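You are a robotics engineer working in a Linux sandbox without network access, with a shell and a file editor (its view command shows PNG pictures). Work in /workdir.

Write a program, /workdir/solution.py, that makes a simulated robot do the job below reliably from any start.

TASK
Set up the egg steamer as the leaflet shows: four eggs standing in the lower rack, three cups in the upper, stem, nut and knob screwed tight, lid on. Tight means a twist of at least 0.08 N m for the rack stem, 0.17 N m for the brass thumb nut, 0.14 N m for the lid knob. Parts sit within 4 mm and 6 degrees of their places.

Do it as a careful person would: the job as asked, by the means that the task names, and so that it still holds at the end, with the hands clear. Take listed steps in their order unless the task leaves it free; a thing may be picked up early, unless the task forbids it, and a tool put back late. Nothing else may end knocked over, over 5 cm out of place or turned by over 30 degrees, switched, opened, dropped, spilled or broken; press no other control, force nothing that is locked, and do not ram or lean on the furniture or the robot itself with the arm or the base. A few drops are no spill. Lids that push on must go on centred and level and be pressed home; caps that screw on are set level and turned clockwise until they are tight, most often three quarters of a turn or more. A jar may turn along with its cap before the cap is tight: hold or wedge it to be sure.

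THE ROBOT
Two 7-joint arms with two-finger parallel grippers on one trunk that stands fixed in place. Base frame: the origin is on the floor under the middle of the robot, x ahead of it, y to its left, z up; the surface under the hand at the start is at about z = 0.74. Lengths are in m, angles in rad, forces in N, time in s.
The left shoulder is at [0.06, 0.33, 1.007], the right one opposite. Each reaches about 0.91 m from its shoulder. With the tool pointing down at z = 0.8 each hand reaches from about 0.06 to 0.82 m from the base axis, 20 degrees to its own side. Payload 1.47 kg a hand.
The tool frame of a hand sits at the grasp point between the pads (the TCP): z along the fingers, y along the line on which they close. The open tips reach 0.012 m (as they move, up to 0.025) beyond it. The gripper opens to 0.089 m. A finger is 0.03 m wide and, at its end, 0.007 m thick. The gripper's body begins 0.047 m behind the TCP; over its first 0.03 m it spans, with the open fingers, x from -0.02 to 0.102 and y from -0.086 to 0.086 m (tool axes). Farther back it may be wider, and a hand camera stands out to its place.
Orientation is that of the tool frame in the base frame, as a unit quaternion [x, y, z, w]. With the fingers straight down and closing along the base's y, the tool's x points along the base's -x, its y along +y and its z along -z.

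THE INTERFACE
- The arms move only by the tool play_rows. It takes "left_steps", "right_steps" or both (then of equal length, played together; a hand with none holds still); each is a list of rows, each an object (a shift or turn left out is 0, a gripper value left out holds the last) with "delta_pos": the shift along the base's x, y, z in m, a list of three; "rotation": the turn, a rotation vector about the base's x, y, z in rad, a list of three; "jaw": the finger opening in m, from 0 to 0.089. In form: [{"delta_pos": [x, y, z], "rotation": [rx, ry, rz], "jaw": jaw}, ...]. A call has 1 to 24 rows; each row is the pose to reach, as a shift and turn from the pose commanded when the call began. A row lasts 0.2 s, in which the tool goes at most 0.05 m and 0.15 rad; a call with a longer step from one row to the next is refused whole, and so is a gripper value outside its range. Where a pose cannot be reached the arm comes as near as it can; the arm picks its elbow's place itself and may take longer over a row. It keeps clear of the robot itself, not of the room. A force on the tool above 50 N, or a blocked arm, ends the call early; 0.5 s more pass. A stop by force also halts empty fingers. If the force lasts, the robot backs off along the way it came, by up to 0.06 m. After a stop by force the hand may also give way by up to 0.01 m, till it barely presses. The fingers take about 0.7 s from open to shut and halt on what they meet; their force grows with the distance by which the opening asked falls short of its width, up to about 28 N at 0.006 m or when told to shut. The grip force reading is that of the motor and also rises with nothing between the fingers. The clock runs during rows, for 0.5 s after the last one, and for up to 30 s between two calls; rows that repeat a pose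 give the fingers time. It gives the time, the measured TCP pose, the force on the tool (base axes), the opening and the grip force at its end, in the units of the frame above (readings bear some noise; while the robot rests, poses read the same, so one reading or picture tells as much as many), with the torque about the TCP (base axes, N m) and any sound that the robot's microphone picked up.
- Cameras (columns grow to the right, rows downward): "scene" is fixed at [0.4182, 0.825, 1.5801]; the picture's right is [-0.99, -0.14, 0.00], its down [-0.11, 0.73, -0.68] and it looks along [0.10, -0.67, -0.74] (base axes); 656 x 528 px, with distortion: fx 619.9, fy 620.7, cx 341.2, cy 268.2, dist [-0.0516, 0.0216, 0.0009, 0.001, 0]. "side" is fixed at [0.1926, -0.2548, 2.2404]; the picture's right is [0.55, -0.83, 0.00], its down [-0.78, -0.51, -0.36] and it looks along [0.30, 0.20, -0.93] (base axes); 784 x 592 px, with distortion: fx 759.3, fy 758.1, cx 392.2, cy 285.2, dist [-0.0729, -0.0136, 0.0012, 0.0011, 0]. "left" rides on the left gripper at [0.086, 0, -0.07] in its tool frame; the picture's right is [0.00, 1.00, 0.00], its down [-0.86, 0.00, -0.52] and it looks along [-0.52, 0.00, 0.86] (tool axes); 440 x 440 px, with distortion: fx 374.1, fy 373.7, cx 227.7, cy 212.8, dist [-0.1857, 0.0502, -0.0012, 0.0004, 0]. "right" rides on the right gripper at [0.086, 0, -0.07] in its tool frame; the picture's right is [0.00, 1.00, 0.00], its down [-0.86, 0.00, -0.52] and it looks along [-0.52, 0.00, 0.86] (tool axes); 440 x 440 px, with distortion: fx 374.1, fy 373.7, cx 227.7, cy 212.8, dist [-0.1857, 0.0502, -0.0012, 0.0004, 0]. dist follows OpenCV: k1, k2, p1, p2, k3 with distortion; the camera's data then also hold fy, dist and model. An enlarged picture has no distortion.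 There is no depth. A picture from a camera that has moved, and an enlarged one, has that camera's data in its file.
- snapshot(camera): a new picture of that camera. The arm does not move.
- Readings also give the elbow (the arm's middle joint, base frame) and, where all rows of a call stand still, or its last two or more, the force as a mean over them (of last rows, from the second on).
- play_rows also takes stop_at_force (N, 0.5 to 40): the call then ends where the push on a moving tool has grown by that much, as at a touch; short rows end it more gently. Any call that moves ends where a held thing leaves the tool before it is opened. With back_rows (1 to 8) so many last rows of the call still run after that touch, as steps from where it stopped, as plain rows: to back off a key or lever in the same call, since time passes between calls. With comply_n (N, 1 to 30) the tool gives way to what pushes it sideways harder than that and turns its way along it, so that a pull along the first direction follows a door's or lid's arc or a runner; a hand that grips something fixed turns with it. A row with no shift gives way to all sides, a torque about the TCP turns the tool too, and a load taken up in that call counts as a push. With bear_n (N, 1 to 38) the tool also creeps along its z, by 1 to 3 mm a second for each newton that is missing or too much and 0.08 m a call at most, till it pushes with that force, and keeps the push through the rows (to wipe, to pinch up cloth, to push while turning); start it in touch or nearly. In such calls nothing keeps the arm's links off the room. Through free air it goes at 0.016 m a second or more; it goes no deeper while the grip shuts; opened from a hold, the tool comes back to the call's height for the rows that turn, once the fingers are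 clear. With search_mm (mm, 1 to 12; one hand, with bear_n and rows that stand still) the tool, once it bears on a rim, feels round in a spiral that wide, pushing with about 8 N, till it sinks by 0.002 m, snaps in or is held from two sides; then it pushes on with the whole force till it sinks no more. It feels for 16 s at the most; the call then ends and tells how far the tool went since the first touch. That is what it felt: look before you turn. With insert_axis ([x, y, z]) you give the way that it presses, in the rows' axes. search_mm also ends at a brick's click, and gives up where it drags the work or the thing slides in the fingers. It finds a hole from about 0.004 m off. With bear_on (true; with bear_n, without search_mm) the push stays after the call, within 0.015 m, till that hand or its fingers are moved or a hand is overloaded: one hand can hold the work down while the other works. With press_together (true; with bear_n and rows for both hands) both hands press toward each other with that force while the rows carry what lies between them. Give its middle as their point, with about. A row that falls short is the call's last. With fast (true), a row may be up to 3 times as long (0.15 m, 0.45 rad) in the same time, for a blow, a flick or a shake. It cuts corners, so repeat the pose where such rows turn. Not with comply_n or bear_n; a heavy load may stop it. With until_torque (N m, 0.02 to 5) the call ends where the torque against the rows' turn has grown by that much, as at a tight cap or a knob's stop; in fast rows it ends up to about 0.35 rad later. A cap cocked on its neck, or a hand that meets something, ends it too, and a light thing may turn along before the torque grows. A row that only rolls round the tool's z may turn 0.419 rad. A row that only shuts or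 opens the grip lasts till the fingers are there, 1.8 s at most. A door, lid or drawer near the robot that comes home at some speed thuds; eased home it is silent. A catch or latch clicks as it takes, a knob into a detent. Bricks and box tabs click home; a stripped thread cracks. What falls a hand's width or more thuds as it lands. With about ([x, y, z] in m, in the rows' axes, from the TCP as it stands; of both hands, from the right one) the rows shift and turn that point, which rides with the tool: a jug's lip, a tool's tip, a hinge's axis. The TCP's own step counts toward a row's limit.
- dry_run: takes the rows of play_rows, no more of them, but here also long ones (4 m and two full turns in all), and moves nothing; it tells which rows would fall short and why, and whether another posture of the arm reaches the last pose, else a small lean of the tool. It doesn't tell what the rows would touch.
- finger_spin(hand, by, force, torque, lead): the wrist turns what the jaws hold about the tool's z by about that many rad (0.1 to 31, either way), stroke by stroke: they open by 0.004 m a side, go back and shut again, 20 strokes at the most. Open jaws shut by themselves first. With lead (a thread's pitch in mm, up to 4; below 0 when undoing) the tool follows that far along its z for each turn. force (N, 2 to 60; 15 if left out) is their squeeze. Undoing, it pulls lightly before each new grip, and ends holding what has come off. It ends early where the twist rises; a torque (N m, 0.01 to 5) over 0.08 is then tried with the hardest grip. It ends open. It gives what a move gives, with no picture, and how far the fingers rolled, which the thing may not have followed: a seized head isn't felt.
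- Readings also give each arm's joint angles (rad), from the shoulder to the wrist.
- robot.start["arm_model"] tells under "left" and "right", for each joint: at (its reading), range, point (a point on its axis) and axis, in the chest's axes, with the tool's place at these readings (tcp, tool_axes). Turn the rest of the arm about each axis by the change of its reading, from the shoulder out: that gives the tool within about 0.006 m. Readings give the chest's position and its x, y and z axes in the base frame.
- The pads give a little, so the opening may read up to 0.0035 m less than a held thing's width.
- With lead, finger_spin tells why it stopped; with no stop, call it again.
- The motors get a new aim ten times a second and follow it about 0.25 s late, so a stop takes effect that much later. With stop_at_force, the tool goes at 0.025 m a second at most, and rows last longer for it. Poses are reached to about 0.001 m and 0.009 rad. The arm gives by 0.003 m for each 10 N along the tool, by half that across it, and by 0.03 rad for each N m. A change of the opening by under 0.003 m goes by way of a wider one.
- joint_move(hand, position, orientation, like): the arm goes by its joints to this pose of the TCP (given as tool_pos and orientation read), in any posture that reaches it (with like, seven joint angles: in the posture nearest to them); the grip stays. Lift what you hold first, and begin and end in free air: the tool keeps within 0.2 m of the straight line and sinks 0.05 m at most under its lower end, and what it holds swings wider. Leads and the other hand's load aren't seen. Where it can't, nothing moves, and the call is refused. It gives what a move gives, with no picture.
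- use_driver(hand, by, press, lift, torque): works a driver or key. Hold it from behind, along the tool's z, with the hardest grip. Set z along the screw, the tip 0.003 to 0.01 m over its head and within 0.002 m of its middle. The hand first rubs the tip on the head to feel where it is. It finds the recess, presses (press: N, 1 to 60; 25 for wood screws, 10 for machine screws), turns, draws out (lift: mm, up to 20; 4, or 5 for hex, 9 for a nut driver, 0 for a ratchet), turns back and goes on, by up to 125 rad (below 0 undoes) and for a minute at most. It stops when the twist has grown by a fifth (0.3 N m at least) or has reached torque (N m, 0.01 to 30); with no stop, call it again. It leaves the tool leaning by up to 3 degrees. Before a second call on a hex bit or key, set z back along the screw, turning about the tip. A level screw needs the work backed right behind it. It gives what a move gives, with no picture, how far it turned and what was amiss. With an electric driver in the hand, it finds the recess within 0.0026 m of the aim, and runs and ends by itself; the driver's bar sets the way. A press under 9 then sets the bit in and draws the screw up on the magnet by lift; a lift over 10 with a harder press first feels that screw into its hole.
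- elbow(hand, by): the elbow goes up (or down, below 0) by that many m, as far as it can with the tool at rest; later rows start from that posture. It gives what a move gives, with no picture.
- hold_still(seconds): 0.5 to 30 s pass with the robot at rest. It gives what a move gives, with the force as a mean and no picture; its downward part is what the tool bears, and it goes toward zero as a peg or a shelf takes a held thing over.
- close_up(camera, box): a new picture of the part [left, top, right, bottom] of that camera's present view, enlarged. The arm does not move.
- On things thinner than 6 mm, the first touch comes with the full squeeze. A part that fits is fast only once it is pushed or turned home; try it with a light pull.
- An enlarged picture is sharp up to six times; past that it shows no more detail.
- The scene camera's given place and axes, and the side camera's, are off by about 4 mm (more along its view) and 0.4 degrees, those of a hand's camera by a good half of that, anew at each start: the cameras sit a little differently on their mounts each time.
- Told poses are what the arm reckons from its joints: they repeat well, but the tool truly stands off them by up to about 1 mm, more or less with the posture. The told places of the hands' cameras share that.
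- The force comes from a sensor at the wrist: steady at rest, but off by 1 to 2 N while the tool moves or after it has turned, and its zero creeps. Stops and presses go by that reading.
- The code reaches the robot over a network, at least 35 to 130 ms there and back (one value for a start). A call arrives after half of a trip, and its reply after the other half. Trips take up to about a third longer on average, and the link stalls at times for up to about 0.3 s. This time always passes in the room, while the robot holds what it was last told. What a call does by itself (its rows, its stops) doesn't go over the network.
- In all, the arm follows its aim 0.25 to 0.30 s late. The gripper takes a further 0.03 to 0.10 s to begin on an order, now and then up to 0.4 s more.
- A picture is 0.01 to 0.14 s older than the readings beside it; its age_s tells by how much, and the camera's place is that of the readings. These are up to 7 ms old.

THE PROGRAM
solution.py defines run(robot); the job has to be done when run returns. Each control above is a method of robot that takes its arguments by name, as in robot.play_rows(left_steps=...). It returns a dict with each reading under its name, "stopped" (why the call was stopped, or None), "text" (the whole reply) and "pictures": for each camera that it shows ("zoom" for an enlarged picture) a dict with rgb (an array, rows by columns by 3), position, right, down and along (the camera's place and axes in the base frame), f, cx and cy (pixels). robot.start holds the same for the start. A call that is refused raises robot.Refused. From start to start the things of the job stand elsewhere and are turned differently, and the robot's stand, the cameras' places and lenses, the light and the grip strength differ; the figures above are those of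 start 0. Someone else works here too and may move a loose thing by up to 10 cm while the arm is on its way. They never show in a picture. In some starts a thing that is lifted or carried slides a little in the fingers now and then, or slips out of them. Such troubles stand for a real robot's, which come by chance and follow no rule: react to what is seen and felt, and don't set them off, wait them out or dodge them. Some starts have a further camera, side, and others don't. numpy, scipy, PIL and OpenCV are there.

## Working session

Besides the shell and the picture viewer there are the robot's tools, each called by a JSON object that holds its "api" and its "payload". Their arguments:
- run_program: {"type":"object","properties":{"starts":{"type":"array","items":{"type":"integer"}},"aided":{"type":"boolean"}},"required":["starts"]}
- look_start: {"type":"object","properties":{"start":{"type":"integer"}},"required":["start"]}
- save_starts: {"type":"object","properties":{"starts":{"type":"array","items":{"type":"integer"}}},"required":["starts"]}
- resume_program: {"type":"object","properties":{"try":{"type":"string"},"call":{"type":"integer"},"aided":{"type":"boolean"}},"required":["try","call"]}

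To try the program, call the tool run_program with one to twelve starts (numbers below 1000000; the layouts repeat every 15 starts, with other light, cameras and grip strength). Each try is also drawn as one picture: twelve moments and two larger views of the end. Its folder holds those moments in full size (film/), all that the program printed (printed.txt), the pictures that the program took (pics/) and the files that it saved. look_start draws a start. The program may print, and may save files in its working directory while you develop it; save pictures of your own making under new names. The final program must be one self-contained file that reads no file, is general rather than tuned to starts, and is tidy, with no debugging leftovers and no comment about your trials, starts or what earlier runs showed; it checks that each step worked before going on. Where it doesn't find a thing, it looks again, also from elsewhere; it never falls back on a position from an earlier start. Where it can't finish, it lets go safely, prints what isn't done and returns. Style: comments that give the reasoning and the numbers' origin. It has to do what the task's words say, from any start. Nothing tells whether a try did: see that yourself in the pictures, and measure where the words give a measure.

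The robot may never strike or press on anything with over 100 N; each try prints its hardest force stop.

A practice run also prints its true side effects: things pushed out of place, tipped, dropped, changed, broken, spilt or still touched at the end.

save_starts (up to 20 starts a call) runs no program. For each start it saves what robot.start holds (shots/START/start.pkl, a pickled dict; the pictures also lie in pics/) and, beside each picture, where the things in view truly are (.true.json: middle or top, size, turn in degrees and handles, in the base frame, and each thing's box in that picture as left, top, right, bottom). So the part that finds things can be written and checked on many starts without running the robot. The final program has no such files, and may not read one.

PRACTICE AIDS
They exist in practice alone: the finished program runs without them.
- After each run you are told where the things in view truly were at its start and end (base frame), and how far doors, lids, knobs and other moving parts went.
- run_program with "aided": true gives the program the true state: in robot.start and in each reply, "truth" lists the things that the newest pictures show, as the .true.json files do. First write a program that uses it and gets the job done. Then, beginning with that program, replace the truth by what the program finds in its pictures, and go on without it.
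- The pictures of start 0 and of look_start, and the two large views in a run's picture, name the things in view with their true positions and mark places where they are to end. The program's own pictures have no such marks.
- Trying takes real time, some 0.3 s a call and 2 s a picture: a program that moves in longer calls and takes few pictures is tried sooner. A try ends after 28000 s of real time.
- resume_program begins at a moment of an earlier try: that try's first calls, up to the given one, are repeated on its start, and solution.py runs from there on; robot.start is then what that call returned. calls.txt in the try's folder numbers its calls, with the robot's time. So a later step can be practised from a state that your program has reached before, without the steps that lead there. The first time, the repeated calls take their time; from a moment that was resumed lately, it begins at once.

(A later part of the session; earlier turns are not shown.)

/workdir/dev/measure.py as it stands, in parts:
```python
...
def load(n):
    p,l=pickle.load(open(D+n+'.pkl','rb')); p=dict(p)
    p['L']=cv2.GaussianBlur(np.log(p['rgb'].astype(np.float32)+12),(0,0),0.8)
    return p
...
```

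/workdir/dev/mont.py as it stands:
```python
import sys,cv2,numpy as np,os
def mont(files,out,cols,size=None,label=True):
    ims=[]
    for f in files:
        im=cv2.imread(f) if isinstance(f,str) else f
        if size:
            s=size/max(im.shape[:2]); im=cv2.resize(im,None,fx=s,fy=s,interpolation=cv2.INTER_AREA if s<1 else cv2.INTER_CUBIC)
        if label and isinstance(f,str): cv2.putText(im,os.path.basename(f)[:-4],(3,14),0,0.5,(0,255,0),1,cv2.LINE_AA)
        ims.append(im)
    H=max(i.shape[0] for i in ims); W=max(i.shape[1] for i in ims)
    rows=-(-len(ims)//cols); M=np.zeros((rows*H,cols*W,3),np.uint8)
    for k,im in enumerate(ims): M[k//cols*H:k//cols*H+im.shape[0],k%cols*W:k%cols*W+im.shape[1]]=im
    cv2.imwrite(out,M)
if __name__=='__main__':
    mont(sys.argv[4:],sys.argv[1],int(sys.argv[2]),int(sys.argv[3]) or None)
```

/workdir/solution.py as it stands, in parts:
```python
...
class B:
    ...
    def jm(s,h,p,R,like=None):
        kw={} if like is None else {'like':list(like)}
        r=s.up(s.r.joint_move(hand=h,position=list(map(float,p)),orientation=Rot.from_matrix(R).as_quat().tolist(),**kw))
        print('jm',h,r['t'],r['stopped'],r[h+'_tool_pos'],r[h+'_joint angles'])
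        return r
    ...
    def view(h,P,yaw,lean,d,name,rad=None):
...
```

{"api": "run_program", "payload": {"starts": [0,15], "aided": true}}

```text
start 0: the program ran to its end; ended at 119 s after 87 calls; force stops 0; side effects: none; picture: runs/007_start0/film.png
truly, at the start (base frame, m): steamer pot middle [0.65, 0.03, 0.766], turned -90.0 degrees; egg rack middle [0.576, 0.378, 0.769], turned -90.0 degrees; steamer ring middle [0.718, -0.187, 0.783], turned -90.0 degrees; cup rack middle [0.724, 0.242, 0.752], turned -90.0 degrees; glass steamer lid middle [0.583, -0.312, 0.765], turned -90.0 degrees; brown hen egg middle [0.434, 0.058, 0.768], turned 13.0 degrees; brown hen egg middle [0.428, 0.235, 0.768], turned 85.0 degrees; brown hen egg middle [0.451, 0.159, 0.768], turned 83.0 degrees; brown hen egg middle [0.596, 0.186, 0.775], turned -90.0 degrees; poaching cup middle [0.741, 0.395, 0.756], turned -119.0 degrees; poaching cup middle [0.878, 0.323, 0.752], turned 100.0 degrees; poaching cup middle [0.424, -0.097, 0.752], turned -93.0 degrees; rack stem middle [0.775, -0.355, 0.782], turned -90.0 degrees; brass thumb nut middle [0.538, -0.193, 0.75], turned 4.0 degrees; lid knob middle [0.888, -0.384, 0.753], turned 107.0 degrees; grey lid tray middle [0.65, -0.25, 0.747], turned -90.0 degrees
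truly, at the end (base frame, m): steamer pot middle [0.65, 0.03, 0.766], turned -90.0 degrees; egg rack middle [0.576, 0.378, 0.769], turned -90.0 degrees; steamer ring middle [0.718, -0.187, 0.783], turned -90.0 degrees; cup rack middle [0.724, 0.242, 0.752], turned -90.0 degrees; glass steamer lid middle [0.583, -0.312, 0.765], turned -90.0 degrees; brown hen egg middle [0.434, 0.058, 0.768], turned 13.0 degrees; brown hen egg middle [0.428, 0.235, 0.768], turned 85.0 degrees; brown hen egg middle [0.451, 0.159, 0.768], turned 83.0 degrees; brown hen egg middle [0.596, 0.186, 0.775], turned -90.0 degrees; poaching cup middle [0.741, 0.395, 0.756], turned -119.0 degrees; poaching cup middle [0.878, 0.323, 0.752], turned 100.0 degrees; poaching cup middle [0.424, -0.097, 0.752], turned -93.0 degrees; rack stem middle [0.775, -0.355, 0.782], turned -90.0 degrees; brass thumb nut middle [0.538, -0.193, 0.75], turned 4.0 degrees; lid knob middle [0.888, -0.384, 0.753], turned 107.0 degrees; grey lid tray middle [0.65, -0.25, 0.747], turned -90.0 degrees
rr [-0.4 -0.7  0.2] rot [ 0.08  0.13 -0.29] F [-5.9, -0.6, 6.2] w 0.0889 q [ 0.36  0.4   0.23  1.64 -0.18  0.67  0.17]
  T [-0.05, -0.48, -0.11]
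mv right err [-2.7  2.4  0.8] rot [-0.04 -1.02  3.81] F [-5.8, -0.2, 5.1] w 0.0889 q [ 0.46  1.08 -0.02  0.38  0.01  1.67  1.39]
  T [0.08, -0.88, 0.04]
mv right err [ 0.5  0.6 -0.3] rot [-0.33 -0.43 -0.09] F [-5.5, -1.1, 7.0] w 0.0889 q [ 0.28 -0.31 -0.23  2.42 -0.21  0.48  0.2 ]
  T [0.22, -0.18, 0.13]
mv right err [ 0.   0.8 -0.3] rot [ 0.23  0.34 -0.11] F [-6.8, -0.2, 5.8] w 0.0889 q [ 0.25  0.45 -0.28  1.52  0.13  1.2  -0.05]
  T [0.07, -1.05, 0.05]
mv right err [ 0.  -1.  -0.1] rot [ 0.23  0.23 -0.11] F [-7.0, 0.0, 5.9] w 0.0889 q [ 0.27  0.37 -0.27  1.86  0.12  0.93 -0.05]
  T [0.05, -1.05, 0.05]
mv right err [-0.  -0.4  0.7] rot [ 0.08 -0.24 -0.05] F [-5.1, 0.0, 4.0] w 0.0889 q [ 0.1   0.28 -0.03  1.97  0.01  0.89 -1.53]
  T [0.05, -0.77, 0.03]
mv right err [-0.5  0.4 -1. ] rot [ 0.08 -0.24 -0.05] F [-4.6, 0.3, 3.8] w 0.0889 q [ 0.16  0.21  0.01  1.84 -0.    1.09 -1.43]
  T [-0.01, -0.7, 0.03]
mv right err [ 0.1 -0.2  0.9] rot [-0.   -0.23  0.37] F [-7.2, 0.1, 5.7] w 0.0889 q [ 0.18  0.18 -0.16  1.87  0.03  1.09  0.01]
mv right err [ 0.2  0.2 -0.3] rot [-0.   -0.16 -0.11] F [-4.8, 0.2, 3.8] w 0.0889 q [ 0.21  0.2  -0.33  1.86  0.07  1.09  1.45]
  T [0.01, -0.72, 0.04]
mv right err [0.3 0.1 0.2] rot [-0.08 -0.24  0.05] F [-4.9, 0.2, 4.2] w 0.0889 q [ 0.32  0.3  -0.35  1.97  0.13  0.89  1.5 ]
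  T [0.01, -0.74, 0.04]
mv right err [-11.4  -2.9  -0.8] rot [-2.31 -2.08 -9.36] F [-7.7, 0.8, 4.6] w 0.0889 q [ 0.02  1.22 -0.06  0.37  0.08  1.95  0.18]
  T [-0.09, -1.33, 0.08]
mv right err [-0.6 -0.1 -0.4] rot [0.06 0.04 0.25] F [-5.9, -1.0, 6.6] w 0.0889 q [ 0.23  0.32  0.01  1.67 -0.16  0.74  0.33]
  T [0.19, -0.4, 0.09]
mv right err [-0.1  0.5  0.4] rot [ 0.19 -0.07 -0.31] F [-5.7, -1.1, 6.3] w 0.0889 q [ 0.28 -0.02 -0.    2.53 -0.52  0.23  0.77]
  T [0.21, -0.37, 0.12]
mv right err [ 0.2 -0.8 -0.7] rot [-0.25 -0.04  0.07] F [-6.0, -0.9, 6.4] w 0.0889 q [-0.05  0.61  0.01  1.49  0.    0.69 -0.04]
  T [0.19, -0.54, 0.1]
mv right err [0.1 0.3 0.4] rot [0.16 0.31 0.2 ] F [-4.5, -1.5, 7.2] w 0.0889 q [-0.22  0.72  0.18  1.73  0.05 -0.17 -0.19]
  T [0.21, 0.39, 0.19]
mv right err [-0.2  0.   0.6] rot [-0.19 -0.79 -0.18] F [-5.7, -1.2, 7.4] w 0.0889 q [-0.11 -0.22  0.11  2.14  0.04  0.61 -0.02]
mv right err [ 0.7  0.9 -0.1] rot [-0.1  0.5 -0.1] F [-3.7, -1.5, 7.2] w 0.0889 q [-0.04 -0.08  0.26  2.25 -0.03 -0.03  0.05]

start 15: the program ran to its end; ended at 113 s after 87 calls; force stops 0; side effects: none; picture: runs/007_start15/film.png
truly, at the start (base frame, m): steamer pot middle [0.65, 0.03, 0.766], turned -90.0 degrees; egg rack middle [0.576, 0.378, 0.769], turned -90.0 degrees; steamer ring middle [0.718, -0.187, 0.783], turned -90.0 degrees; cup rack middle [0.724, 0.242, 0.752], turned -90.0 degrees; glass steamer lid middle [0.583, -0.312, 0.765], turned -90.0 degrees; brown hen egg middle [0.434, 0.058, 0.768], turned 13.0 degrees; brown hen egg middle [0.428, 0.235, 0.768], turned 85.0 degrees; brown hen egg middle [0.451, 0.159, 0.768], turned 83.0 degrees; brown hen egg middle [0.596, 0.186, 0.775], turned -90.0 degrees; poaching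 cup middle [0.741, 0.395, 0.756], turned -119.0 degrees; poaching cup middle [0.878, 0.323, 0.752], turned 100.0 degrees; poaching cup middle [0.424, -0.097, 0.752], turned -93.0 degrees; rack stem middle [0.775, -0.355, 0.782], turned -90.0 degrees; brass thumb nut middle [0.538, -0.193, 0.75], turned 5.0 degrees; lid knob middle [0.888, -0.384, 0.753], turned 107.0 degrees; grey lid tray middle [0.65, -0.25, 0.747], turned -90.0 degrees
truly, at the end (base frame, m): steamer pot middle [0.65, 0.03, 0.766], turned -90.0 degrees; egg rack middle [0.576, 0.378, 0.769], turned -90.0 degrees; steamer ring middle [0.718, -0.187, 0.783], turned -90.0 degrees; cup rack middle [0.724, 0.242, 0.752], turned -90.0 degrees; glass steamer lid middle [0.583, -0.312, 0.765], turned -90.0 degrees; brown hen egg middle [0.434, 0.058, 0.768], turned 13.0 degrees; brown hen egg middle [0.428, 0.235, 0.768], turned 85.0 degrees; brown hen egg middle [0.451, 0.159, 0.768], turned 83.0 degrees; brown hen egg middle [0.596, 0.186, 0.775], turned -90.0 degrees; poaching cup middle [0.741, 0.395, 0.756], turned -119.0 degrees; poaching cup middle [0.878, 0.323, 0.752], turned 100.0 degrees; poaching cup middle [0.424, -0.097, 0.752], turned -93.0 degrees; rack stem middle [0.775, -0.355, 0.782], turned -90.0 degrees; brass thumb nut middle [0.538, -0.193, 0.75], turned 5.0 degrees; lid knob middle [0.888, -0.384, 0.753], turned 107.0 degrees; grey lid tray middle [0.65, -0.25, 0.747], turned -90.0 degrees
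 0.25 -0.08 -0.25] F [-1.4, -1.2, -3.3] w 0.0888 q [ 0.43  0.4   0.15  1.65 -0.13  0.66  0.13]
  T [0.31, -0.37, 0.08]
mv right err [-3.4  2.1 -0.3] rot [-0.28 -0.76  2.68] F [-0.8, -0.7, -3.0] w 0.0888 q [ 0.48  1.05 -0.08  0.44  0.06  1.64  1.39]
  T [0.16, -0.11, 0.05]
mv right err [ 0.6  0.8 -0.2] rot [-0.03  0.04  0.11] F [-1.6, -1.3, -3.4] w 0.0888 q [ 0.34 -0.32 -0.29  2.42 -0.23  0.5   0.21]
  T [0.21, -0.46, 0.14]
mv right err [ 0.1 -0.4  1.6] rot [ 0.11  0.   -0.23] F [-0.5, -0.9, -2.6] w 0.0888 q [ 0.3   0.45 -0.35  1.52  0.16  1.2  -0.07]
  T [0.18, -0.1, 0.06]
mv right err [-0.2 -0.6 -1.7] rot [-0.46  0.11  0.46] F [-0.9, -0.6, -3.4] w 0.0888 q [ 0.34  0.38 -0.34  1.87  0.14  0.93 -0.07]
  T [0.15, -0.13, 0.07]
mv right err [-0.8  0.3 -0.8] rot [ 0.24  0.25 -0.05] F [-0.3, -0.6, -2.6] w 0.0888 q [ 0.21  0.29 -0.14  1.96  0.06  0.9  -1.56]
  T [0.14, -0.04, 0.05]
mv right err [0.4 0.1 0.7] rot [ 0.08  0.24 -0.21] F [-1.0, -0.4, -2.9] w 0.0888 q [ 0.26  0.21 -0.11  1.83  0.03  1.1  -1.45]
  T [0.11, -0.14, 0.05]
mv right err [ 0.1 -0.6  0.3] rot [-0.11  0.11 -0.12] F [-0.8, -0.6, -3.5] w 0.0888 q [ 0.29  0.19 -0.27  1.86  0.06  1.09 -0.  ]
mv right err [-0.2  0.1  0.1] rot [-0.08 -0.08  0.21] F [-0.5, -0.6, -2.3] w 0.0888 q [ 0.31  0.21 -0.44  1.86  0.1   1.09  1.43]
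  T [0.14, -0.07, 0.04]
mv right err [ 0.2  0.1 -0.2] rot [-0.08  0.24 -0.27] F [-0.3, -0.4, -2.4] w 0.0888 q [ 0.41  0.31 -0.45  1.96  0.17  0.9   1.48]
  T [0.1, -0.04, 0.05]
mv right err [-12.1  -3.2  -1. ] rot [-2.05 -2.06 -9.77] F [0.2, -0.7, -3.9] w 0.0888 q [ 0.02  1.25 -0.11  0.31  0.14  1.98  0.18]
  T [0.18, 0.25, 0.04]
mv right err [-1.   0.5  0.2] rot [0.06 0.29 0.25] F [-1.3, -0.8, -3.3] w 0.0888 q [ 0.32  0.32 -0.09  1.66 -0.1   0.74  0.3 ]
  T [0.17, -0.37, 0.09]
mv right err [-0.3  0.1  0.5] rot [ 0.07 -0.29 -0.34] F [-1.2, -0.9, -3.5] w 0.0888 q [ 0.39 -0.02 -0.11  2.54 -0.54  0.23  0.78]
  T [0.15, -0.38, 0.11]
mv right err [ 0.6  0.  -0.3] rot [-0.23 -0.04 -0.04] F [-1.4, -1.1, -3.5] w 0.0888 q [ 0.01  0.61 -0.06  1.49  0.07  0.69 -0.08]
  T [0.19, -0.35, 0.1]
mv right err [-0.6  0.6 -0.4] rot [-0.1   0.1   0.21] F [-2.0, -1.2, -3.2] w 0.0888 q [-0.21  0.72  0.18  1.73  0.15 -0.18 -0.29]
  T [0.13, -0.54, 0.16]
mv right err [ 0.3 -0.1  0.4] rot [ 0.07 -0.17 -0.22] F [-1.4, -0.9, -3.6] w 0.0888 q [-0.02 -0.21  0.02  2.13  0.01  0.62 -0.  ]
mv right err [ 0.2 -1.6 -0.2] rot [0.17 0.27 0.16] F [-1.9, -0.8, -3.5] w 0.0888 q [ 0.07 -0.08  0.14  2.26 -0.   -0.04  0.02]
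```

```bash
cd /workdir; ls runs; cd runs/007_start0;  python3 ../../dev/mont.py /tmp/a.png 7 260 L*.png R*.png
```

```text
002_start0
003_start0
004_start0
005_start0
006_start0
007_start0
007_start15
```

View /tmp/a.png

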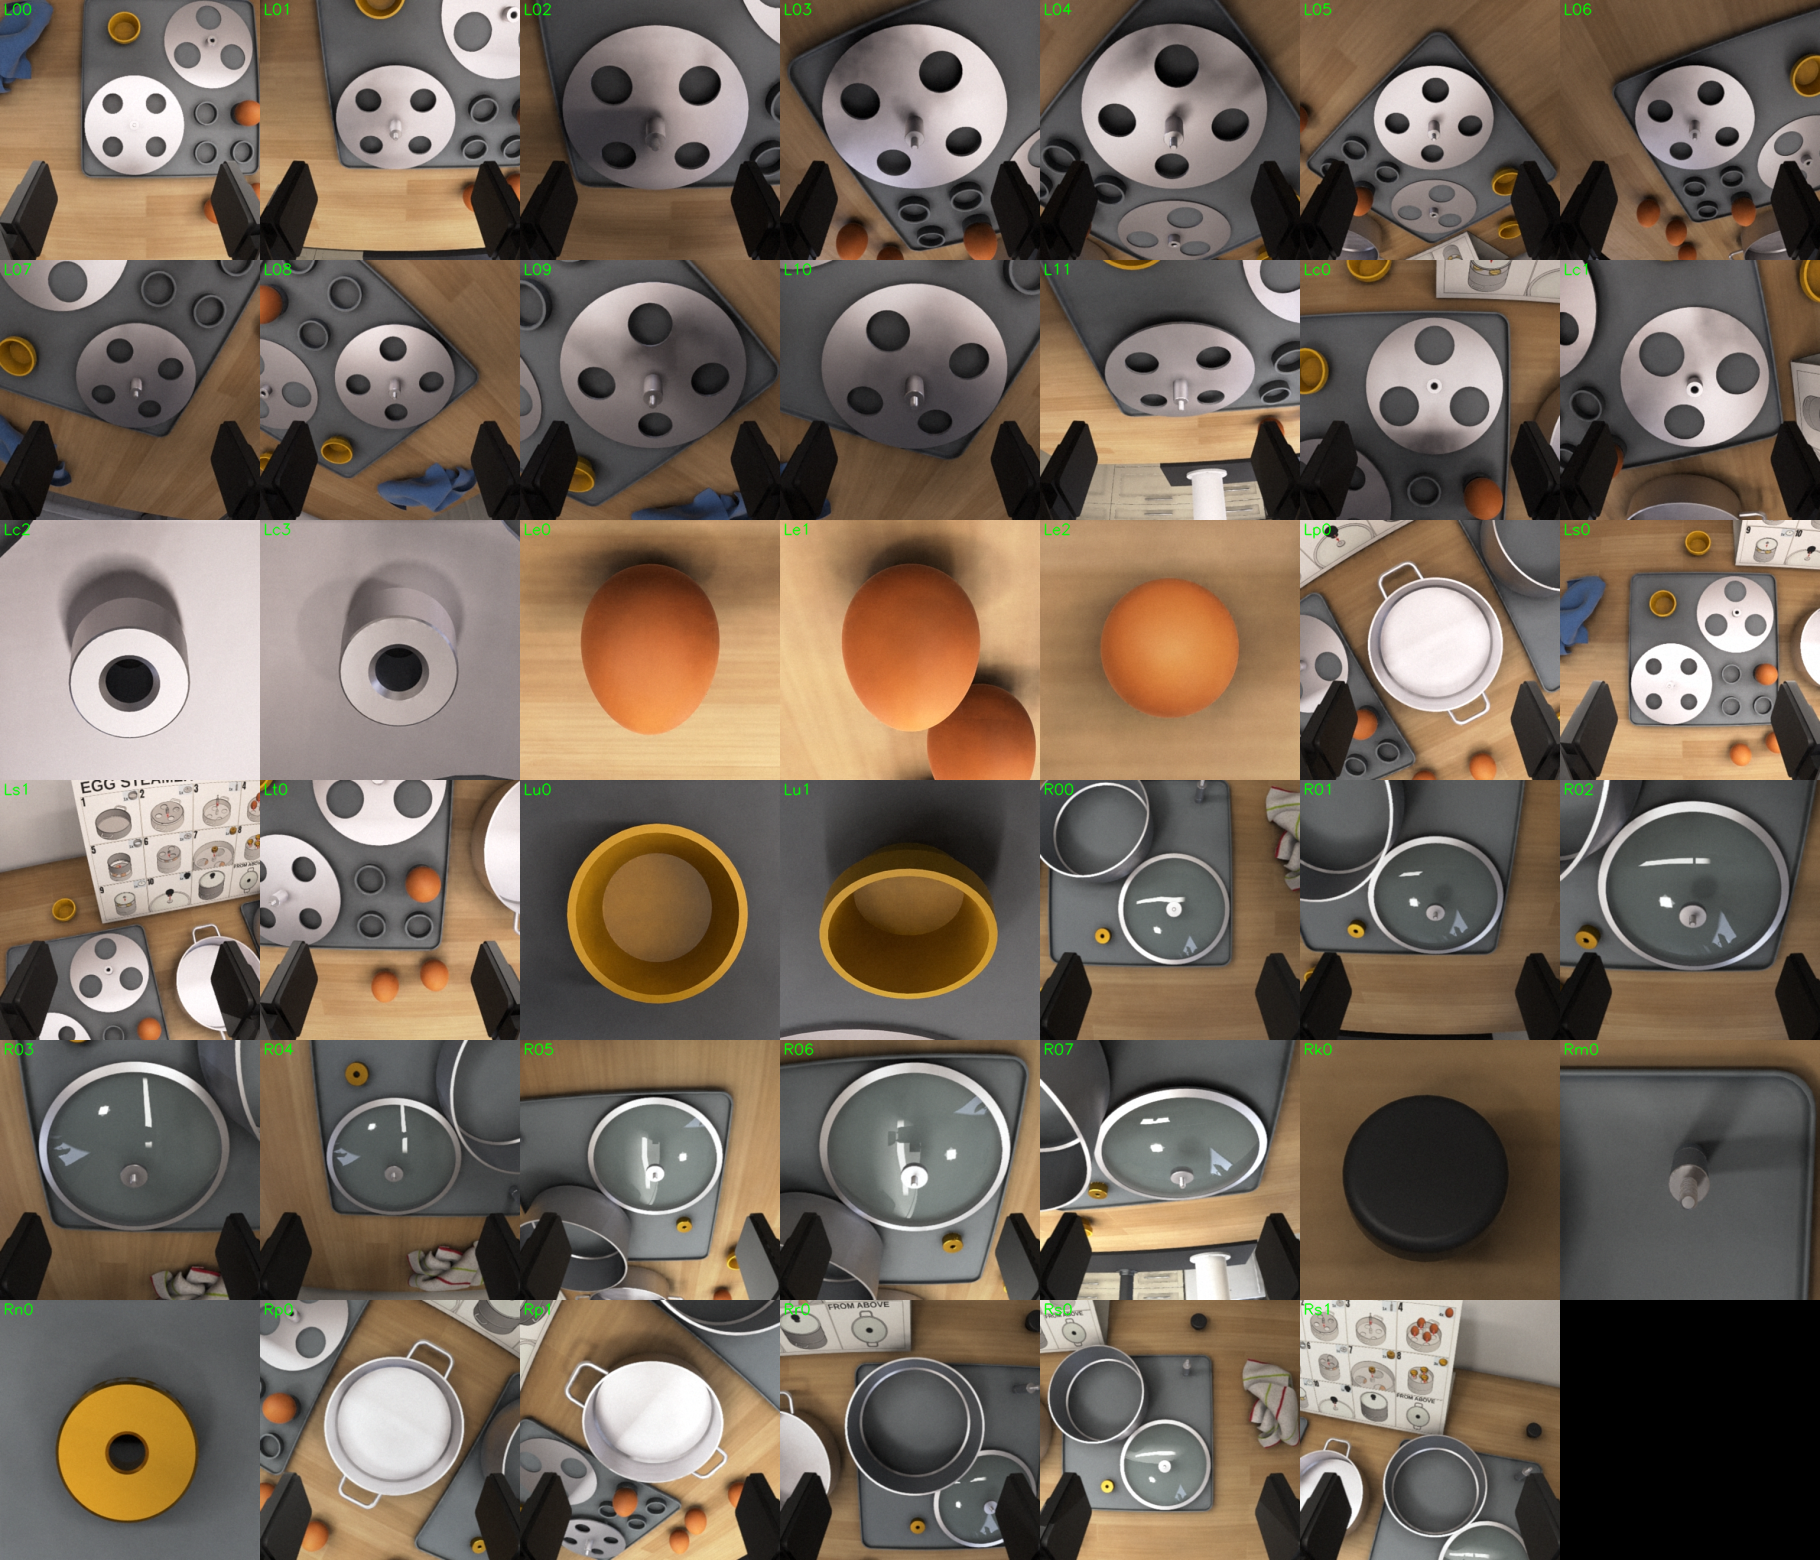

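```bash
mkdir -p /workdir/dev/src; cd /workdir
cat > dev/src/00_head.py <<'E'
import itertools

import cv2
import numpy as np
from scipy.spatial.transform import Rotation

MM = 1e-3
DEG = np.pi / 180
UP = np.array([0.0, 0.0, 1.0])


def unit(v):
    return v / np.maximum(np.linalg.norm(v, axis=-1, keepdims=True), 1e-12)


def turn(rotation_vector):
    return Rotation.from_rotvec(rotation_vector).as_matrix()


def turn_of(matrix):
    return Rotation.from_matrix(matrix).as_rotvec()


def wrap(angle, period=2 * np.pi):
    return (angle + period / 2) % period - period / 2


def level(heading):
    """The level unit vector with this heading."""
    return np.stack([np.cos(heading), np.sin(heading), 0 * heading], -1)


def heading_of(v):
    return np.arctan2(v[1], v[0])


def angle_between(a, b):
    return np.arctan2(np.linalg.norm(np.cross(a, b)), np.dot(a, b))


def swing(a, b):
    """The shortest turn that takes direction a to direction b."""
    axis = np.cross(a, b)
    if np.linalg.norm(axis) < 1e-9:
        axis = np.cross(a, [0.6, 0.8, 0.1])
    return turn(unit(axis) * angle_between(a, b))


class Pose:
    """A place p and an orientation R (its axes are the columns)."""

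    def __init__(self, p, R=None):
        self.p = np.array(p, float)
        self.R = np.eye(3) if R is None else np.array(R, float)

    def __matmul__(self, other):
        return Pose(self.p + self.R @ other.p, self.R @ other.R)

    def inverse(self):
        return Pose(-self.R.T @ self.p, self.R.T)

    def out(self, points):
        return np.asarray(points) @ self.R.T + self.p

    def into(self, points):
        return (np.asarray(points) - self.p) @ self.R

    def shifted(self, by):
        return Pose(self.p + by, self.R)

    def turned(self, R, about=None):
        about = self.p if about is None else about
        return Pose(about + R @ (self.p - about), R @ self.R)

    def toward(self, other, share):
        return Pose(self.p + share * (other.p - self.p), turn(share * turn_of(other.R @ self.R.T)) @ self.R)

    @property
    def axis(self):
        return self.R[:, 2]

    @property
    def tilt(self):
        return angle_between(self.axis, UP)

    @property
    def yaw(self):
        return heading_of((swing(self.axis, UP) @ self.R)[:, 0])


def upright(p, yaw=0.0):
    return Pose(p, turn(UP * yaw))
E
cat > dev/src/10_shapes.py <<'E'


# ---------------------------------------------------------------------------------------------------------------
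# The parts. All are turned shapes, so one outline (radius, height above the foot) gives a part's edges in a picture,
# what it hides, and how far a finger is from it. The figures, in mm, are measured in close views from several sides.
# ---------------------------------------------------------------------------------------------------------------

class Shape:
    def __init__(self, name, outline, holes=None, wires=(), folds=1, skip=(), mirror=False):
        """outline runs out along the foot, up the outside and back in. holes is (count, pitch radius, radius, height,
        heading of the first). wires are further straight edges. The shape repeats `folds` times in a turn. skip lists
        corners of the outline that show no edge. mirror: it is the same upside down."""
        self.name, self.folds, self.mirror = name, folds, mirror
        self.outline = np.array(outline, float) * MM
        self.holes, self.wires = holes, np.array(wires, float).reshape(-1, 2, 3) * MM
        self.radius, self.height = self.outline.max(0)
        self.size = max(2 * self.radius, self.height)
        self.start = self.outline
        self.step = np.roll(self.outline, -1, 0) - self.outline
        self.normal = unit(self.step[:, ::-1] * [1, -1])
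        self.real = (self.start[:, 0] + (self.start + self.step)[:, 0]) > 0
        before = np.roll(self.normal, 1, 0)
        sharp = ((before * self.normal).sum(1) < np.cos(32 * DEG)) & (self.outline[:, 0] > 0)
        self.corners = [k for k in np.flatnonzero(sharp) if k not in skip]
        self.corner_normal = unit(before + self.normal)

    def hole_centres(self):
        count, pitch, _, height, first = self.holes
        return level(first * DEG + np.arange(count) * 2 * np.pi / count) * pitch * MM + UP * height * MM

    def edges(self, eye, spacing, plain=False):
        """Points on the edges seen from `eye`, and the edges' directions there, all in the part's own frame. plain
        leaves out what depends on how the part is turned about its axis."""
        points, along, outward = [], [], []
        facing = heading_of(eye)

        def circle(centre, radius, normal):
            count = int(np.clip(2 * np.pi * radius / spacing, 8, 160))
            out = level(facing + (np.arange(count) + 0.5) * 2 * np.pi / count)
            points.append(centre + radius * out)
            along.append(np.cross(UP, out))
            outward.append(normal[0] * out + normal[1] * UP)

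        for k in self.corners:
            circle(UP * self.outline[k, 1], self.outline[k, 0], self.corner_normal[k])
        # A side shows as an outline where its normal stands square to the line of sight.
        distance = max(np.hypot(eye[0], eye[1]), 1e-6)
        for start, step, (nr, nz) in zip(self.start, self.step, self.normal):
            if nr < 0.05:
                continue
            cosine = (start[0] - nz * (eye[2] - start[1]) / nr) / distance
            if abs(cosine) >= 1:
                continue
            sight = unit(eye - UP * start[1])
            count = int(np.ceil(np.linalg.norm(step) * np.hypot(sight[0], sight[1]) / spacing))
            r, z = (start + step * (np.arange(count)[:, None] + 0.5) / count).T
            for side in (-1, 1):
                out = level(facing + side * np.arccos(cosine))
                points.append(r[:, None] * out + z[:, None] * UP)
                along.append(np.tile(np.cross(nr * out + nz * UP, eye - points[-1][0]), (count, 1)))
                outward.append(np.tile(nr * out + nz * UP, (count, 1)))
        if not plain:
            for centre in self.hole_centres() if self.holes else ():
                circle(centre, self.holes[2] * MM, (0, 1))
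            for a, b in self.wires:
                count = int(np.ceil(np.linalg.norm(b - a) / spacing))
                points.append(a + (b - a) * (np.arange(count)[:, None] + 0.5) / count)
                along.append(np.tile(b - a, (count, 1)))
                outward.append(np.tile(UP, (count, 1)))
        points, along, outward = (np.vstack(a) for a in (points, along, outward))
        seen = ~self.hides(points + 0.2 * MM * outward, eye)
        return points[seen], unit(along[seen])

    def hides(self, points, eye):
        """Whether the line from each point to the eye cuts one of the cones or flats that the outline sweeps."""
        d = eye - points
        a = (d[:, :2] ** 2).sum(1)[:, None]
        b = (points[:, :2] * d[:, :2]).sum(1)[:, None]
        c = (points[:, :2] ** 2).sum(1)[:, None]
        (r0, z0), (dr, dz) = self.start[self.real].T, self.step[self.real].T
        dz = np.where(np.abs(dz) < 1e-6, 1e-6, dz)
        # Along the ray, the share s of the outline's piece is linear in t, and so is the radius there.
        s0, s1 = (points[:, 2:] - z0) / dz, d[:, 2:] / dz
        e, f = r0 + dr * s0, dr * s1
        qa, qb, qc = a - f * f, b - e * f, c - e * e
        square = qb * qb - qa * qc
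        hit = np.zeros(square.shape, bool)
        for sign in (-1, 1):
            t = (-qb + sign * np.sqrt(np.maximum(square, 0))) / np.where(np.abs(qa) < 1e-15, 1e-15, qa)
            s = s0 + s1 * t
            hit |= (square > 0) & (t > 0) & (t < 1) & (s >= 0) & (s <= 1)
        return hit.any(1)

    def distance(self, points):
        """Distance of points (own frame) from the part, below zero inside it."""
        q = np.stack([np.hypot(points[:, 0], points[:, 1]), points[:, 2]], 1)[:, None] - self.start
        share = np.clip((q * self.step).sum(2) / np.maximum((self.step ** 2).sum(1), 1e-12), 0, 1)
        away = np.linalg.norm(q - share[..., None] * self.step, axis=2)[:, self.real].min(1)
        crosses = (q[..., 1] < 0) != (q[..., 1] < self.step[:, 1])
        beyond = q[..., 0] < q[..., 1] * self.step[:, 0] / np.where(self.step[:, 1] == 0, 1, self.step[:, 1])
        return np.where((crosses & beyond).sum(1) % 2 == 1, -away, away)

    def skin(self, spacing):
        """Points spread over the surface (own frame)."""
        points = []
        for start, step in zip(self.start[self.real], self.step[self.real]):
            count = int(np.ceil(np.linalg.norm(step) / spacing))
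            for r, z in start + step * np.arange(count)[:, None] / count:
                around = max(1, int(np.ceil(2 * np.pi * r / spacing)))
                points.append(r * level(np.arange(around) * 2 * np.pi / around) + z * UP)
        return np.vstack(points)

    def lowest(self, pose):
        """The height of the part's lowest point."""
        return pose.p[2] + (self.outline @ [-np.sin(pose.tilt), np.cos(pose.tilt)]).min()
E
cat > dev/src/20_vision.py <<'E'


# ---------------------------------------------------------------------------------------------------------------
# Pictures, and fitting shapes to their edges.
# ---------------------------------------------------------------------------------------------------------------

class View:
    """A picture with its camera. The camera's frame has x to the right, y down and z along the view."""

    def __init__(self, picture, mount=None):
        self.rgb = picture["rgb"]
        axes = np.stack([picture["right"], picture["down"], picture["along"]], 1)
        self.told = Pose(picture["position"], Rotation.from_matrix(axes).as_matrix())
        self.camera = self.told @ mount if mount else self.told
        self.focal = np.array([picture["f"], picture.get("fy", picture["f"])], float)
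        self.centre = np.array([picture["cx"], picture["cy"]], float)
        self.dist = np.array(picture.get("dist", np.zeros(5)), float)
        self.size = np.array(self.rgb.shape[1::-1])
        self.blocked = np.zeros(self.rgb.shape[:2], np.uint8)
        self.smooth = cv2.GaussianBlur(self.rgb.astype(np.float32), (0, 0), 0.8)
        self._directions = {}

    def project(self, points, camera=None):
        q = (camera or self.camera).into(points)
        depth = np.maximum(q[..., 2], 1e-3)
        x, y = q[..., 0] / depth, q[..., 1] / depth
        if self.dist.any():
            k1, k2, p1, p2, k3 = self.dist
            r2 = np.minimum(x * x + y * y, 1.2)  # the lens model folds back far outside the picture
            gain = 1 + r2 * (k1 + r2 * (k2 + r2 * k3))
            x, y = (x * gain + 2 * p1 * x * y + p2 * (r2 + 2 * x * x),
                    y * gain + 2 * p2 * x * y + p1 * (r2 + 2 * y * y))
        return np.stack([x, y], -1) * self.focal + self.centre

    def rays(self, pixels):
        matrix = np.array([[self.focal[0], 0, self.centre[0]], [0, self.focal[1], self.centre[1]], [0, 0, 1]])
        flat = cv2.undistortPoints(np.array(pixels, float).reshape(-1, 1, 2), matrix, self.dist)[:, 0]
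        return unit(np.c_[flat, np.ones(len(flat))]) @ self.camera.R.T

    def on_plane(self, pixels, z):
        rays = self.rays(pixels)
        return self.camera.p + rays * ((z - self.camera.p[2]) / np.minimum(rays[:, 2], -1e-3))[:, None]

    def pixel_size(self, point):
        return max(self.camera.into(point)[2], 0.02) / self.focal[0]

    def shows(self, pixels, margin=2):
        inside = ((pixels >= margin) & (pixels <= self.size - 1 - margin)).all(-1)
        index = np.clip(pixels, 0, self.size - 1).round().astype(int)
        return inside & (self.blocked[index[..., 1], index[..., 0]] == 0)

    def block(self, corners):
        """Leaves out the part of the picture that a convex body (a finger) covers."""
        corners = corners[self.camera.into(corners)[:, 2] > 0.01]
        if len(corners) > 2:
            hull = cv2.convexHull(np.clip(self.project(corners), -9000, 9000).round().astype(np.int32))
            cv2.fillConvexPoly(self.blocked, hull, 1)

    def sample(self, image, pixels):
        flat = pixels.reshape(-1, pixels.shape[-2], 2).astype(np.float32)
        values = cv2.remap(image, flat, None, cv2.INTER_LINEAR, borderMode=cv2.BORDER_REPLICATE)
        return values.reshape(pixels.shape[:-1] + image.shape[2:])

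    def directions(self, blur):
        """Edge strength times (cos, sin) of twice the edge's angle: light-on-dark and dark-on-light count alike, as
        steel mirrors its surroundings, and clutter averages to nothing."""
        if blur not in self._directions:
            gx, gy = (cv2.Scharr(self.smooth, -1, *d, scale=1 / 32) for d in ((1, 0), (0, 1)))
            xx, yy, xy = (gx * gx).mean(2), (gy * gy).mean(2), (gx * gy).mean(2)
            floor = (FAINT + FAINT_SHARE * self.smooth.mean(2)) ** 2
            field = np.dstack([xx - yy, 2 * xy]) / (xx + yy + floor)[..., None]
            field[self.blocked > 0] = 0
            self._directions[blur] = cv2.GaussianBlur(field, (0, 0), blur) if blur else field
        return self._directions[blur]

    def outline(self, shape, pose, spacing=4.0, plain=False, others=()):
        """The part's edges in this picture: points (own frame), their pixels, and the edges' normals there."""
        step = spacing * self.pixel_size(pose.out(UP * shape.height / 2))
        own, along = shape.edges(pose.into(self.camera.p), step, plain)
        points = pose.out(own)
        pixels = self.project(points)
        tangent = unit(self.project(points + 1e-4 * along @ pose.R.T) - pixels)
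        seen = self.shows(pixels)
        for other in others:
            seen &= ~other.shape.hides(other.pose.into(points), other.pose.into(self.camera.p))
        return own[seen], pixels[seen], tangent[seen][:, ::-1] * [1, -1], seen.mean()


# An edge counts half where the picture changes by this many levels a pixel, plus this share of its brightness:
# about three times the grain.
FAINT, FAINT_SHARE = 1.5, 0.015


class Edges:
    """The picture's edge peaks along the normals of one part's outline, in one view."""

    def __init__(self, view, shape, pose, reach, plain=False, others=()):
        self.view = view
        self.own, self.pixels, self.normals, self.seen = view.outline(shape, pose, 4.0, plain, others)
        self.count = len(self.own)
        if not self.count:
            return
        steps = np.arange(-np.ceil(reach) - 2, np.ceil(reach) + 2.1, 0.5)
        line = self.pixels[:, None] + steps[:, None] * self.normals[:, None]
        along = self.normals[:, None, ::-1] * [1, -1]
        left, middle, right = (view.sample(view.smooth, line + k * along) for k in (-1, 0, 1))
        colour = (left + middle + right) / 3
        across = np.sqrt(((colour[:, 2:] - colour[:, :-2]) ** 2).mean(2))
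        sideways = np.sqrt(((right - left)[:, 1:-1] ** 2).mean(2)) / 2
        floor = FAINT + FAINT_SHARE * colour[:, 1:-1].mean(2)
        a, b, c = across[:, :-2], across[:, 1:-1], across[:, 2:]
        strength = (across ** 2 / (across ** 2 + floor ** 2 + 6 * sideways ** 2))[:, 1:-1]
        self.strength = np.where((b > a) & (b >= c) & view.shows(line[:, 2:-2], 1), strength, 0)
        self.offsets = steps[2:-2] + 0.25 * np.clip((a - c) / np.minimum(a - 2 * b + c, -1e-6), -1, 1)

    def moved(self, pose, camera=None):
        """How far each point lies along its normal when the part or the camera has this pose."""
        return ((self.view.project(pose.out(self.own), camera) - self.pixels) * self.normals).sum(1)

    def pull(self, moved, width):
        """For each point: the way to the peaks within about `width` pixels, and how much that counts."""
        gap = self.offsets - moved[:, None]
        weight = self.strength ** 2 * np.exp(-0.5 * (gap / width) ** 2)
        total = weight.sum(1)
        return (weight * gap).sum(1) / np.maximum(total, 1e-9), total / (total + 0.15)

    def support(self, moved, width=1.0):
        """For each point: how strong an edge lies on it, from 0 to 1."""
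        return (self.strength * np.exp(-0.5 * ((self.offsets - moved[..., None]) / width) ** 2)).max(-1)


def nudge(pose, step, pivot):
    return pose.turned(turn(step[3:]), pose.out(pivot)).shifted(step[:3])


def settle(residuals, state, apply, priors, widths):
    """Gauss-Newton on the pulls of the edges, which reach less and less far. residuals(state) lists (Edges, offsets);
    priors are the sizes that the steps are expected to have (zero holds one fixed). Gives the state, the sum of the
    steps and their covariance."""
    free = np.flatnonzero(priors)
    total = np.zeros(len(priors))
    for width in widths:
        now = residuals(state)
        pulls = [edges.pull(moved, width) for edges, moved in now]
        gap, weight = (np.concatenate(a) for a in zip(*pulls))
        base = np.concatenate([moved for _, moved in now])
        slopes = np.stack([np.concatenate([moved for _, moved in residuals(apply(state, 1e-5 * np.eye(len(priors))[k]))])
                           - base for k in free], 1) / 1e-5
        weighted = slopes * (weight / (2 * width ** 2))[:, None]  # halved: neighbouring points share their errors
        matrix = weighted.T @ slopes + np.diag(priors[free] ** -2.0)
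        step = np.zeros(len(priors))
        step[free] = np.linalg.solve(matrix, weighted.T @ gap - total[free] / priors[free] ** 2)
        state, total = apply(state, step), total + step
    covariance = np.zeros((len(priors), len(priors)))
    covariance[np.ix_(free, free)] = np.linalg.inv(matrix)
    return state, total, covariance
E
cat > dev/dv.py <<'E'
import sys,glob,pickle,os,json,time
sys.path.insert(0,'/workdir/dev')
from mont import mont
for _f in sorted(glob.glob('/workdir/dev/src/*.py')): exec(compile(open(_f).read(),_f,'exec'))
np.set_printoptions(precision=2,suppress=True,linewidth=170)
def draw(view,items,scale=1,plain=False):
    im=cv2.resize(view.rgb[:,:,::-1],None,fx=scale,fy=scale,interpolation=cv2.INTER_CUBIC)
    for sh,pose in items:
        for u in view.outline(sh,pose,5.0,plain)[1]:
            u=(u+0.5)*scale-0.5
            cv2.circle(im,(int(u[0]*16),int(u[1]*16)),10,(0,255,0),-1,cv2.LINE_AA,4)
    return im
E
cat > dev/cal0.py <<'E'
exec(open('/workdir/dev/dv.py').read())
def egg_rack(p): 
    R,z0,z1,rp,zp,zs,Rh,rh=p
    return Shape('egg rack',[(0,z0),(R,z0),(R,z1),(rp,z1),(rp,zp),(3,zp),(3,zs-1),(2,zs),(0,zs)],holes=(4,Rh,rh,z1,45))
def lid(p):
    R,z0,z1,Ri,rb,zb0,zb,zs=p
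    return Shape('lid',[(0,0),(84,0),(84,z0),(R,z0),(R,z1),(Ri,z1),(Ri-.1,z1-.5),(60,z1+8),(30,zb0-1.5),(rb,zb0),(rb,zb),(3,zb),(3,zs-1),(2,zs),(0,zs)],skip=(1,2,6))
for run in ('007_start0','007_start15'):
  for pre,n,make,par,P in (('L',12,egg_rack,[83,14,17,7.75,41,53,50,17],[0.576,0.378,0.744]),('R',8,lid,[93,7,10,85,12,26,32,44],[0.583,-0.312,0.744])):
    views=[View(pickle.load(open(f'/workdir/runs/{run}/{pre}{k:02d}.pkl','rb'))[0]) for k in range(n)]
    for v in views: v.blocked[265:,:100]=1; v.blocked[265:,350:]=1
    pose=Pose(P); mount=Pose([0,0,0]); par=np.array(par,float)
    for reach,widths in ((10,[6,5,4,4,3,3]),(6,[3,2,2,1.5]),(3,[1.5,1,1]),(3,[1,.8,.7]),(3,[.7,.7,.7])):
        sh=make(par)
        for v in views: v.camera=v.told@mount
        E=[Edges(v,sh,pose,reach) for v in views]
        # dimension slopes: move own points with nearest-feature rule (numerical, by regenerating the shape)
        res=lambda s:[(e,e.moved(s[0],e.view.told@s[1])) for e in E]
        app=lambda s,d:(nudge(s[0],d[:6],np.zeros(3)),s[1]@Pose(d[6:9],turn(d[9:])))
        (pose,mount),_,cov=settle(res,(pose,mount),app,np.array([.01,.01,.01,.01,.01,.05*(pre=='L')]+[.004]*3+[.01]*3),widths)
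        if reach<=3:
            for v in views: v.camera=v.told@mount
            for k in range(len(par)):
                sc=[]; ds=np.arange(-1,1.01,.2)
                for d in ds:
                    q=par.copy(); q[k]+=d; s=make(q); t=0
                    for v in views[::2] if pre=='L' else views:
                        e=Edges(v,s,pose,1); t+=e.support(np.zeros(e.count),0.7).mean()
                    sc.append(t)
                par[k]+=ds[np.argmax(sc)]
    print(run,pre,'par',par,'\n  pose',(pose.p-P)*1e3,'tilt',round(pose.tilt/DEG,2),'mount',mount.p*1e3,turn_of(mount.R)/DEG,'sd',np.sqrt(np.diag(cov))[6:9]*1e3)
    sh=make(par); out=[]
    for v in views:
        v.camera=v.told@mount; e=Edges(v,sh,pose,4)
        p,t,c=settle(lambda s:[(e,e.moved(s))],pose,lambda s,d:nudge(s,d,np.zeros(3)),np.array([.01,.01,.01,0,0,0]),[2,1.5,1,.7,.7])
        out.append(np.r_[t[:3]*1e3,e.support(e.moved(p)).mean()])
    print(np.array(out).T)
    if run=='007_start0': mont([draw(views[k],[(sh,pose)],2) for k in (3,7 if pre=='R' else 11)],f'/tmp/{pre}.png',2)
mont(['/tmp/L.png','/tmp/R.png'],'/tmp/a.png',1,1400)
E
time python3 dev/cal0.py
```

```text
007_start0 L par [82.8  17.   17.2   7.75 42.4  53.   50.8  17.2 ] 
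  pose [-1.06 -0.83 -3.51] tilt 0.09 mount [ 0.34 -0.19 -1.93] [-0.18 -0.02 -0.02] sd [0.06 0.1  0.1 ]
[[ 0.06  0.26 -0.01 -0.05  0.01  0.04  0.   -0.   -0.18 -0.06  0.06 -0.05]
 [ 0.13 -0.04 -0.07  0.14 -0.07  0.18  0.18 -0.23 -0.27  0.17  0.03  0.07]
 [ 1.11  0.21  0.08  0.06  0.03  0.71  0.42 -0.04  0.07 -0.11 -0.13 -0.28]
 [ 0.92  0.88  0.84  0.91  0.91  0.92  0.91  0.83  0.86  0.86  0.81  0.84]]
007_start0 R par [93.   9.8 10.  85.  12.  25.4 31.6 43. ] 
  pose [ 1.15  0.88 -0.1 ] tilt 0.18 mount [ 0.82 -3.27  3.56] [-0.11 -0.1  -0.14] sd [0.1  0.14 0.11]
[[-0.22  0.1   0.17 -0.2   0.14  0.17 -0.2  -0.1 ]
 [ 0.    0.02  0.04  0.09 -0.39  0.18 -0.02 -0.05]
 [-1.01 -0.6   0.1   0.3  -0.5  -0.26  0.15 -0.15]
 [ 0.95  0.89  0.92  0.85  0.89  0.91  0.91  0.83]]
007_start15 L par [82.8  17.   17.2   7.75 42.8  53.   50.8  17.  ] 
  pose [ 0.44 -1.22 -1.25] tilt 0.15 mount [-0.87  0.42 -0.21] [ 0.01 -0.05 -0.05] sd [0.06 0.09 0.1 ]
[[-0.32  0.62 -0.14 -0.05  0.21 -0.11  0.25  0.13 -0.07 -0.11 -0.07  0.06]
 [ 0.39 -0.12  0.08  0.14 -0.14  0.45  0.45 -0.38 -0.21 -0.02 -0.01  0.07]
 [ 1.66  0.5   0.02  0.12 -0.04  0.85  0.55  0.1   0.72 -0.35 -0.17  0.08]
 [ 0.95  0.89  0.88  0.89  0.89  0.88  0.91  0.86  0.85  0.83  0.86  0.87]]
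007_start15 R par [92.8  9.6 10.  85.  12.  25.4 31.6 43. ] 
  pose [-0.87  1.21 -0.87] tilt 0.21 mount [-0.5   0.16 -0.48] [ 0.09 -0.18  0.29] sd [0.1  0.14 0.11]
[[ 0.03 -0.7   0.25  0.07  0.05 -0.23 -0.04  0.18]
 [ 0.19  0.05  0.19  0.12 -0.52 -0.02  0.02 -0.08]
 [-0.84 -1.16  0.37  0.23 -0.32 -0.74  0.05  0.12]
 [ 0.95  0.88  0.93  0.87  0.9   0.91  0.92  0.85]]
real	0m27.829s
user	0m27.637s
sys	0m0.192s
```

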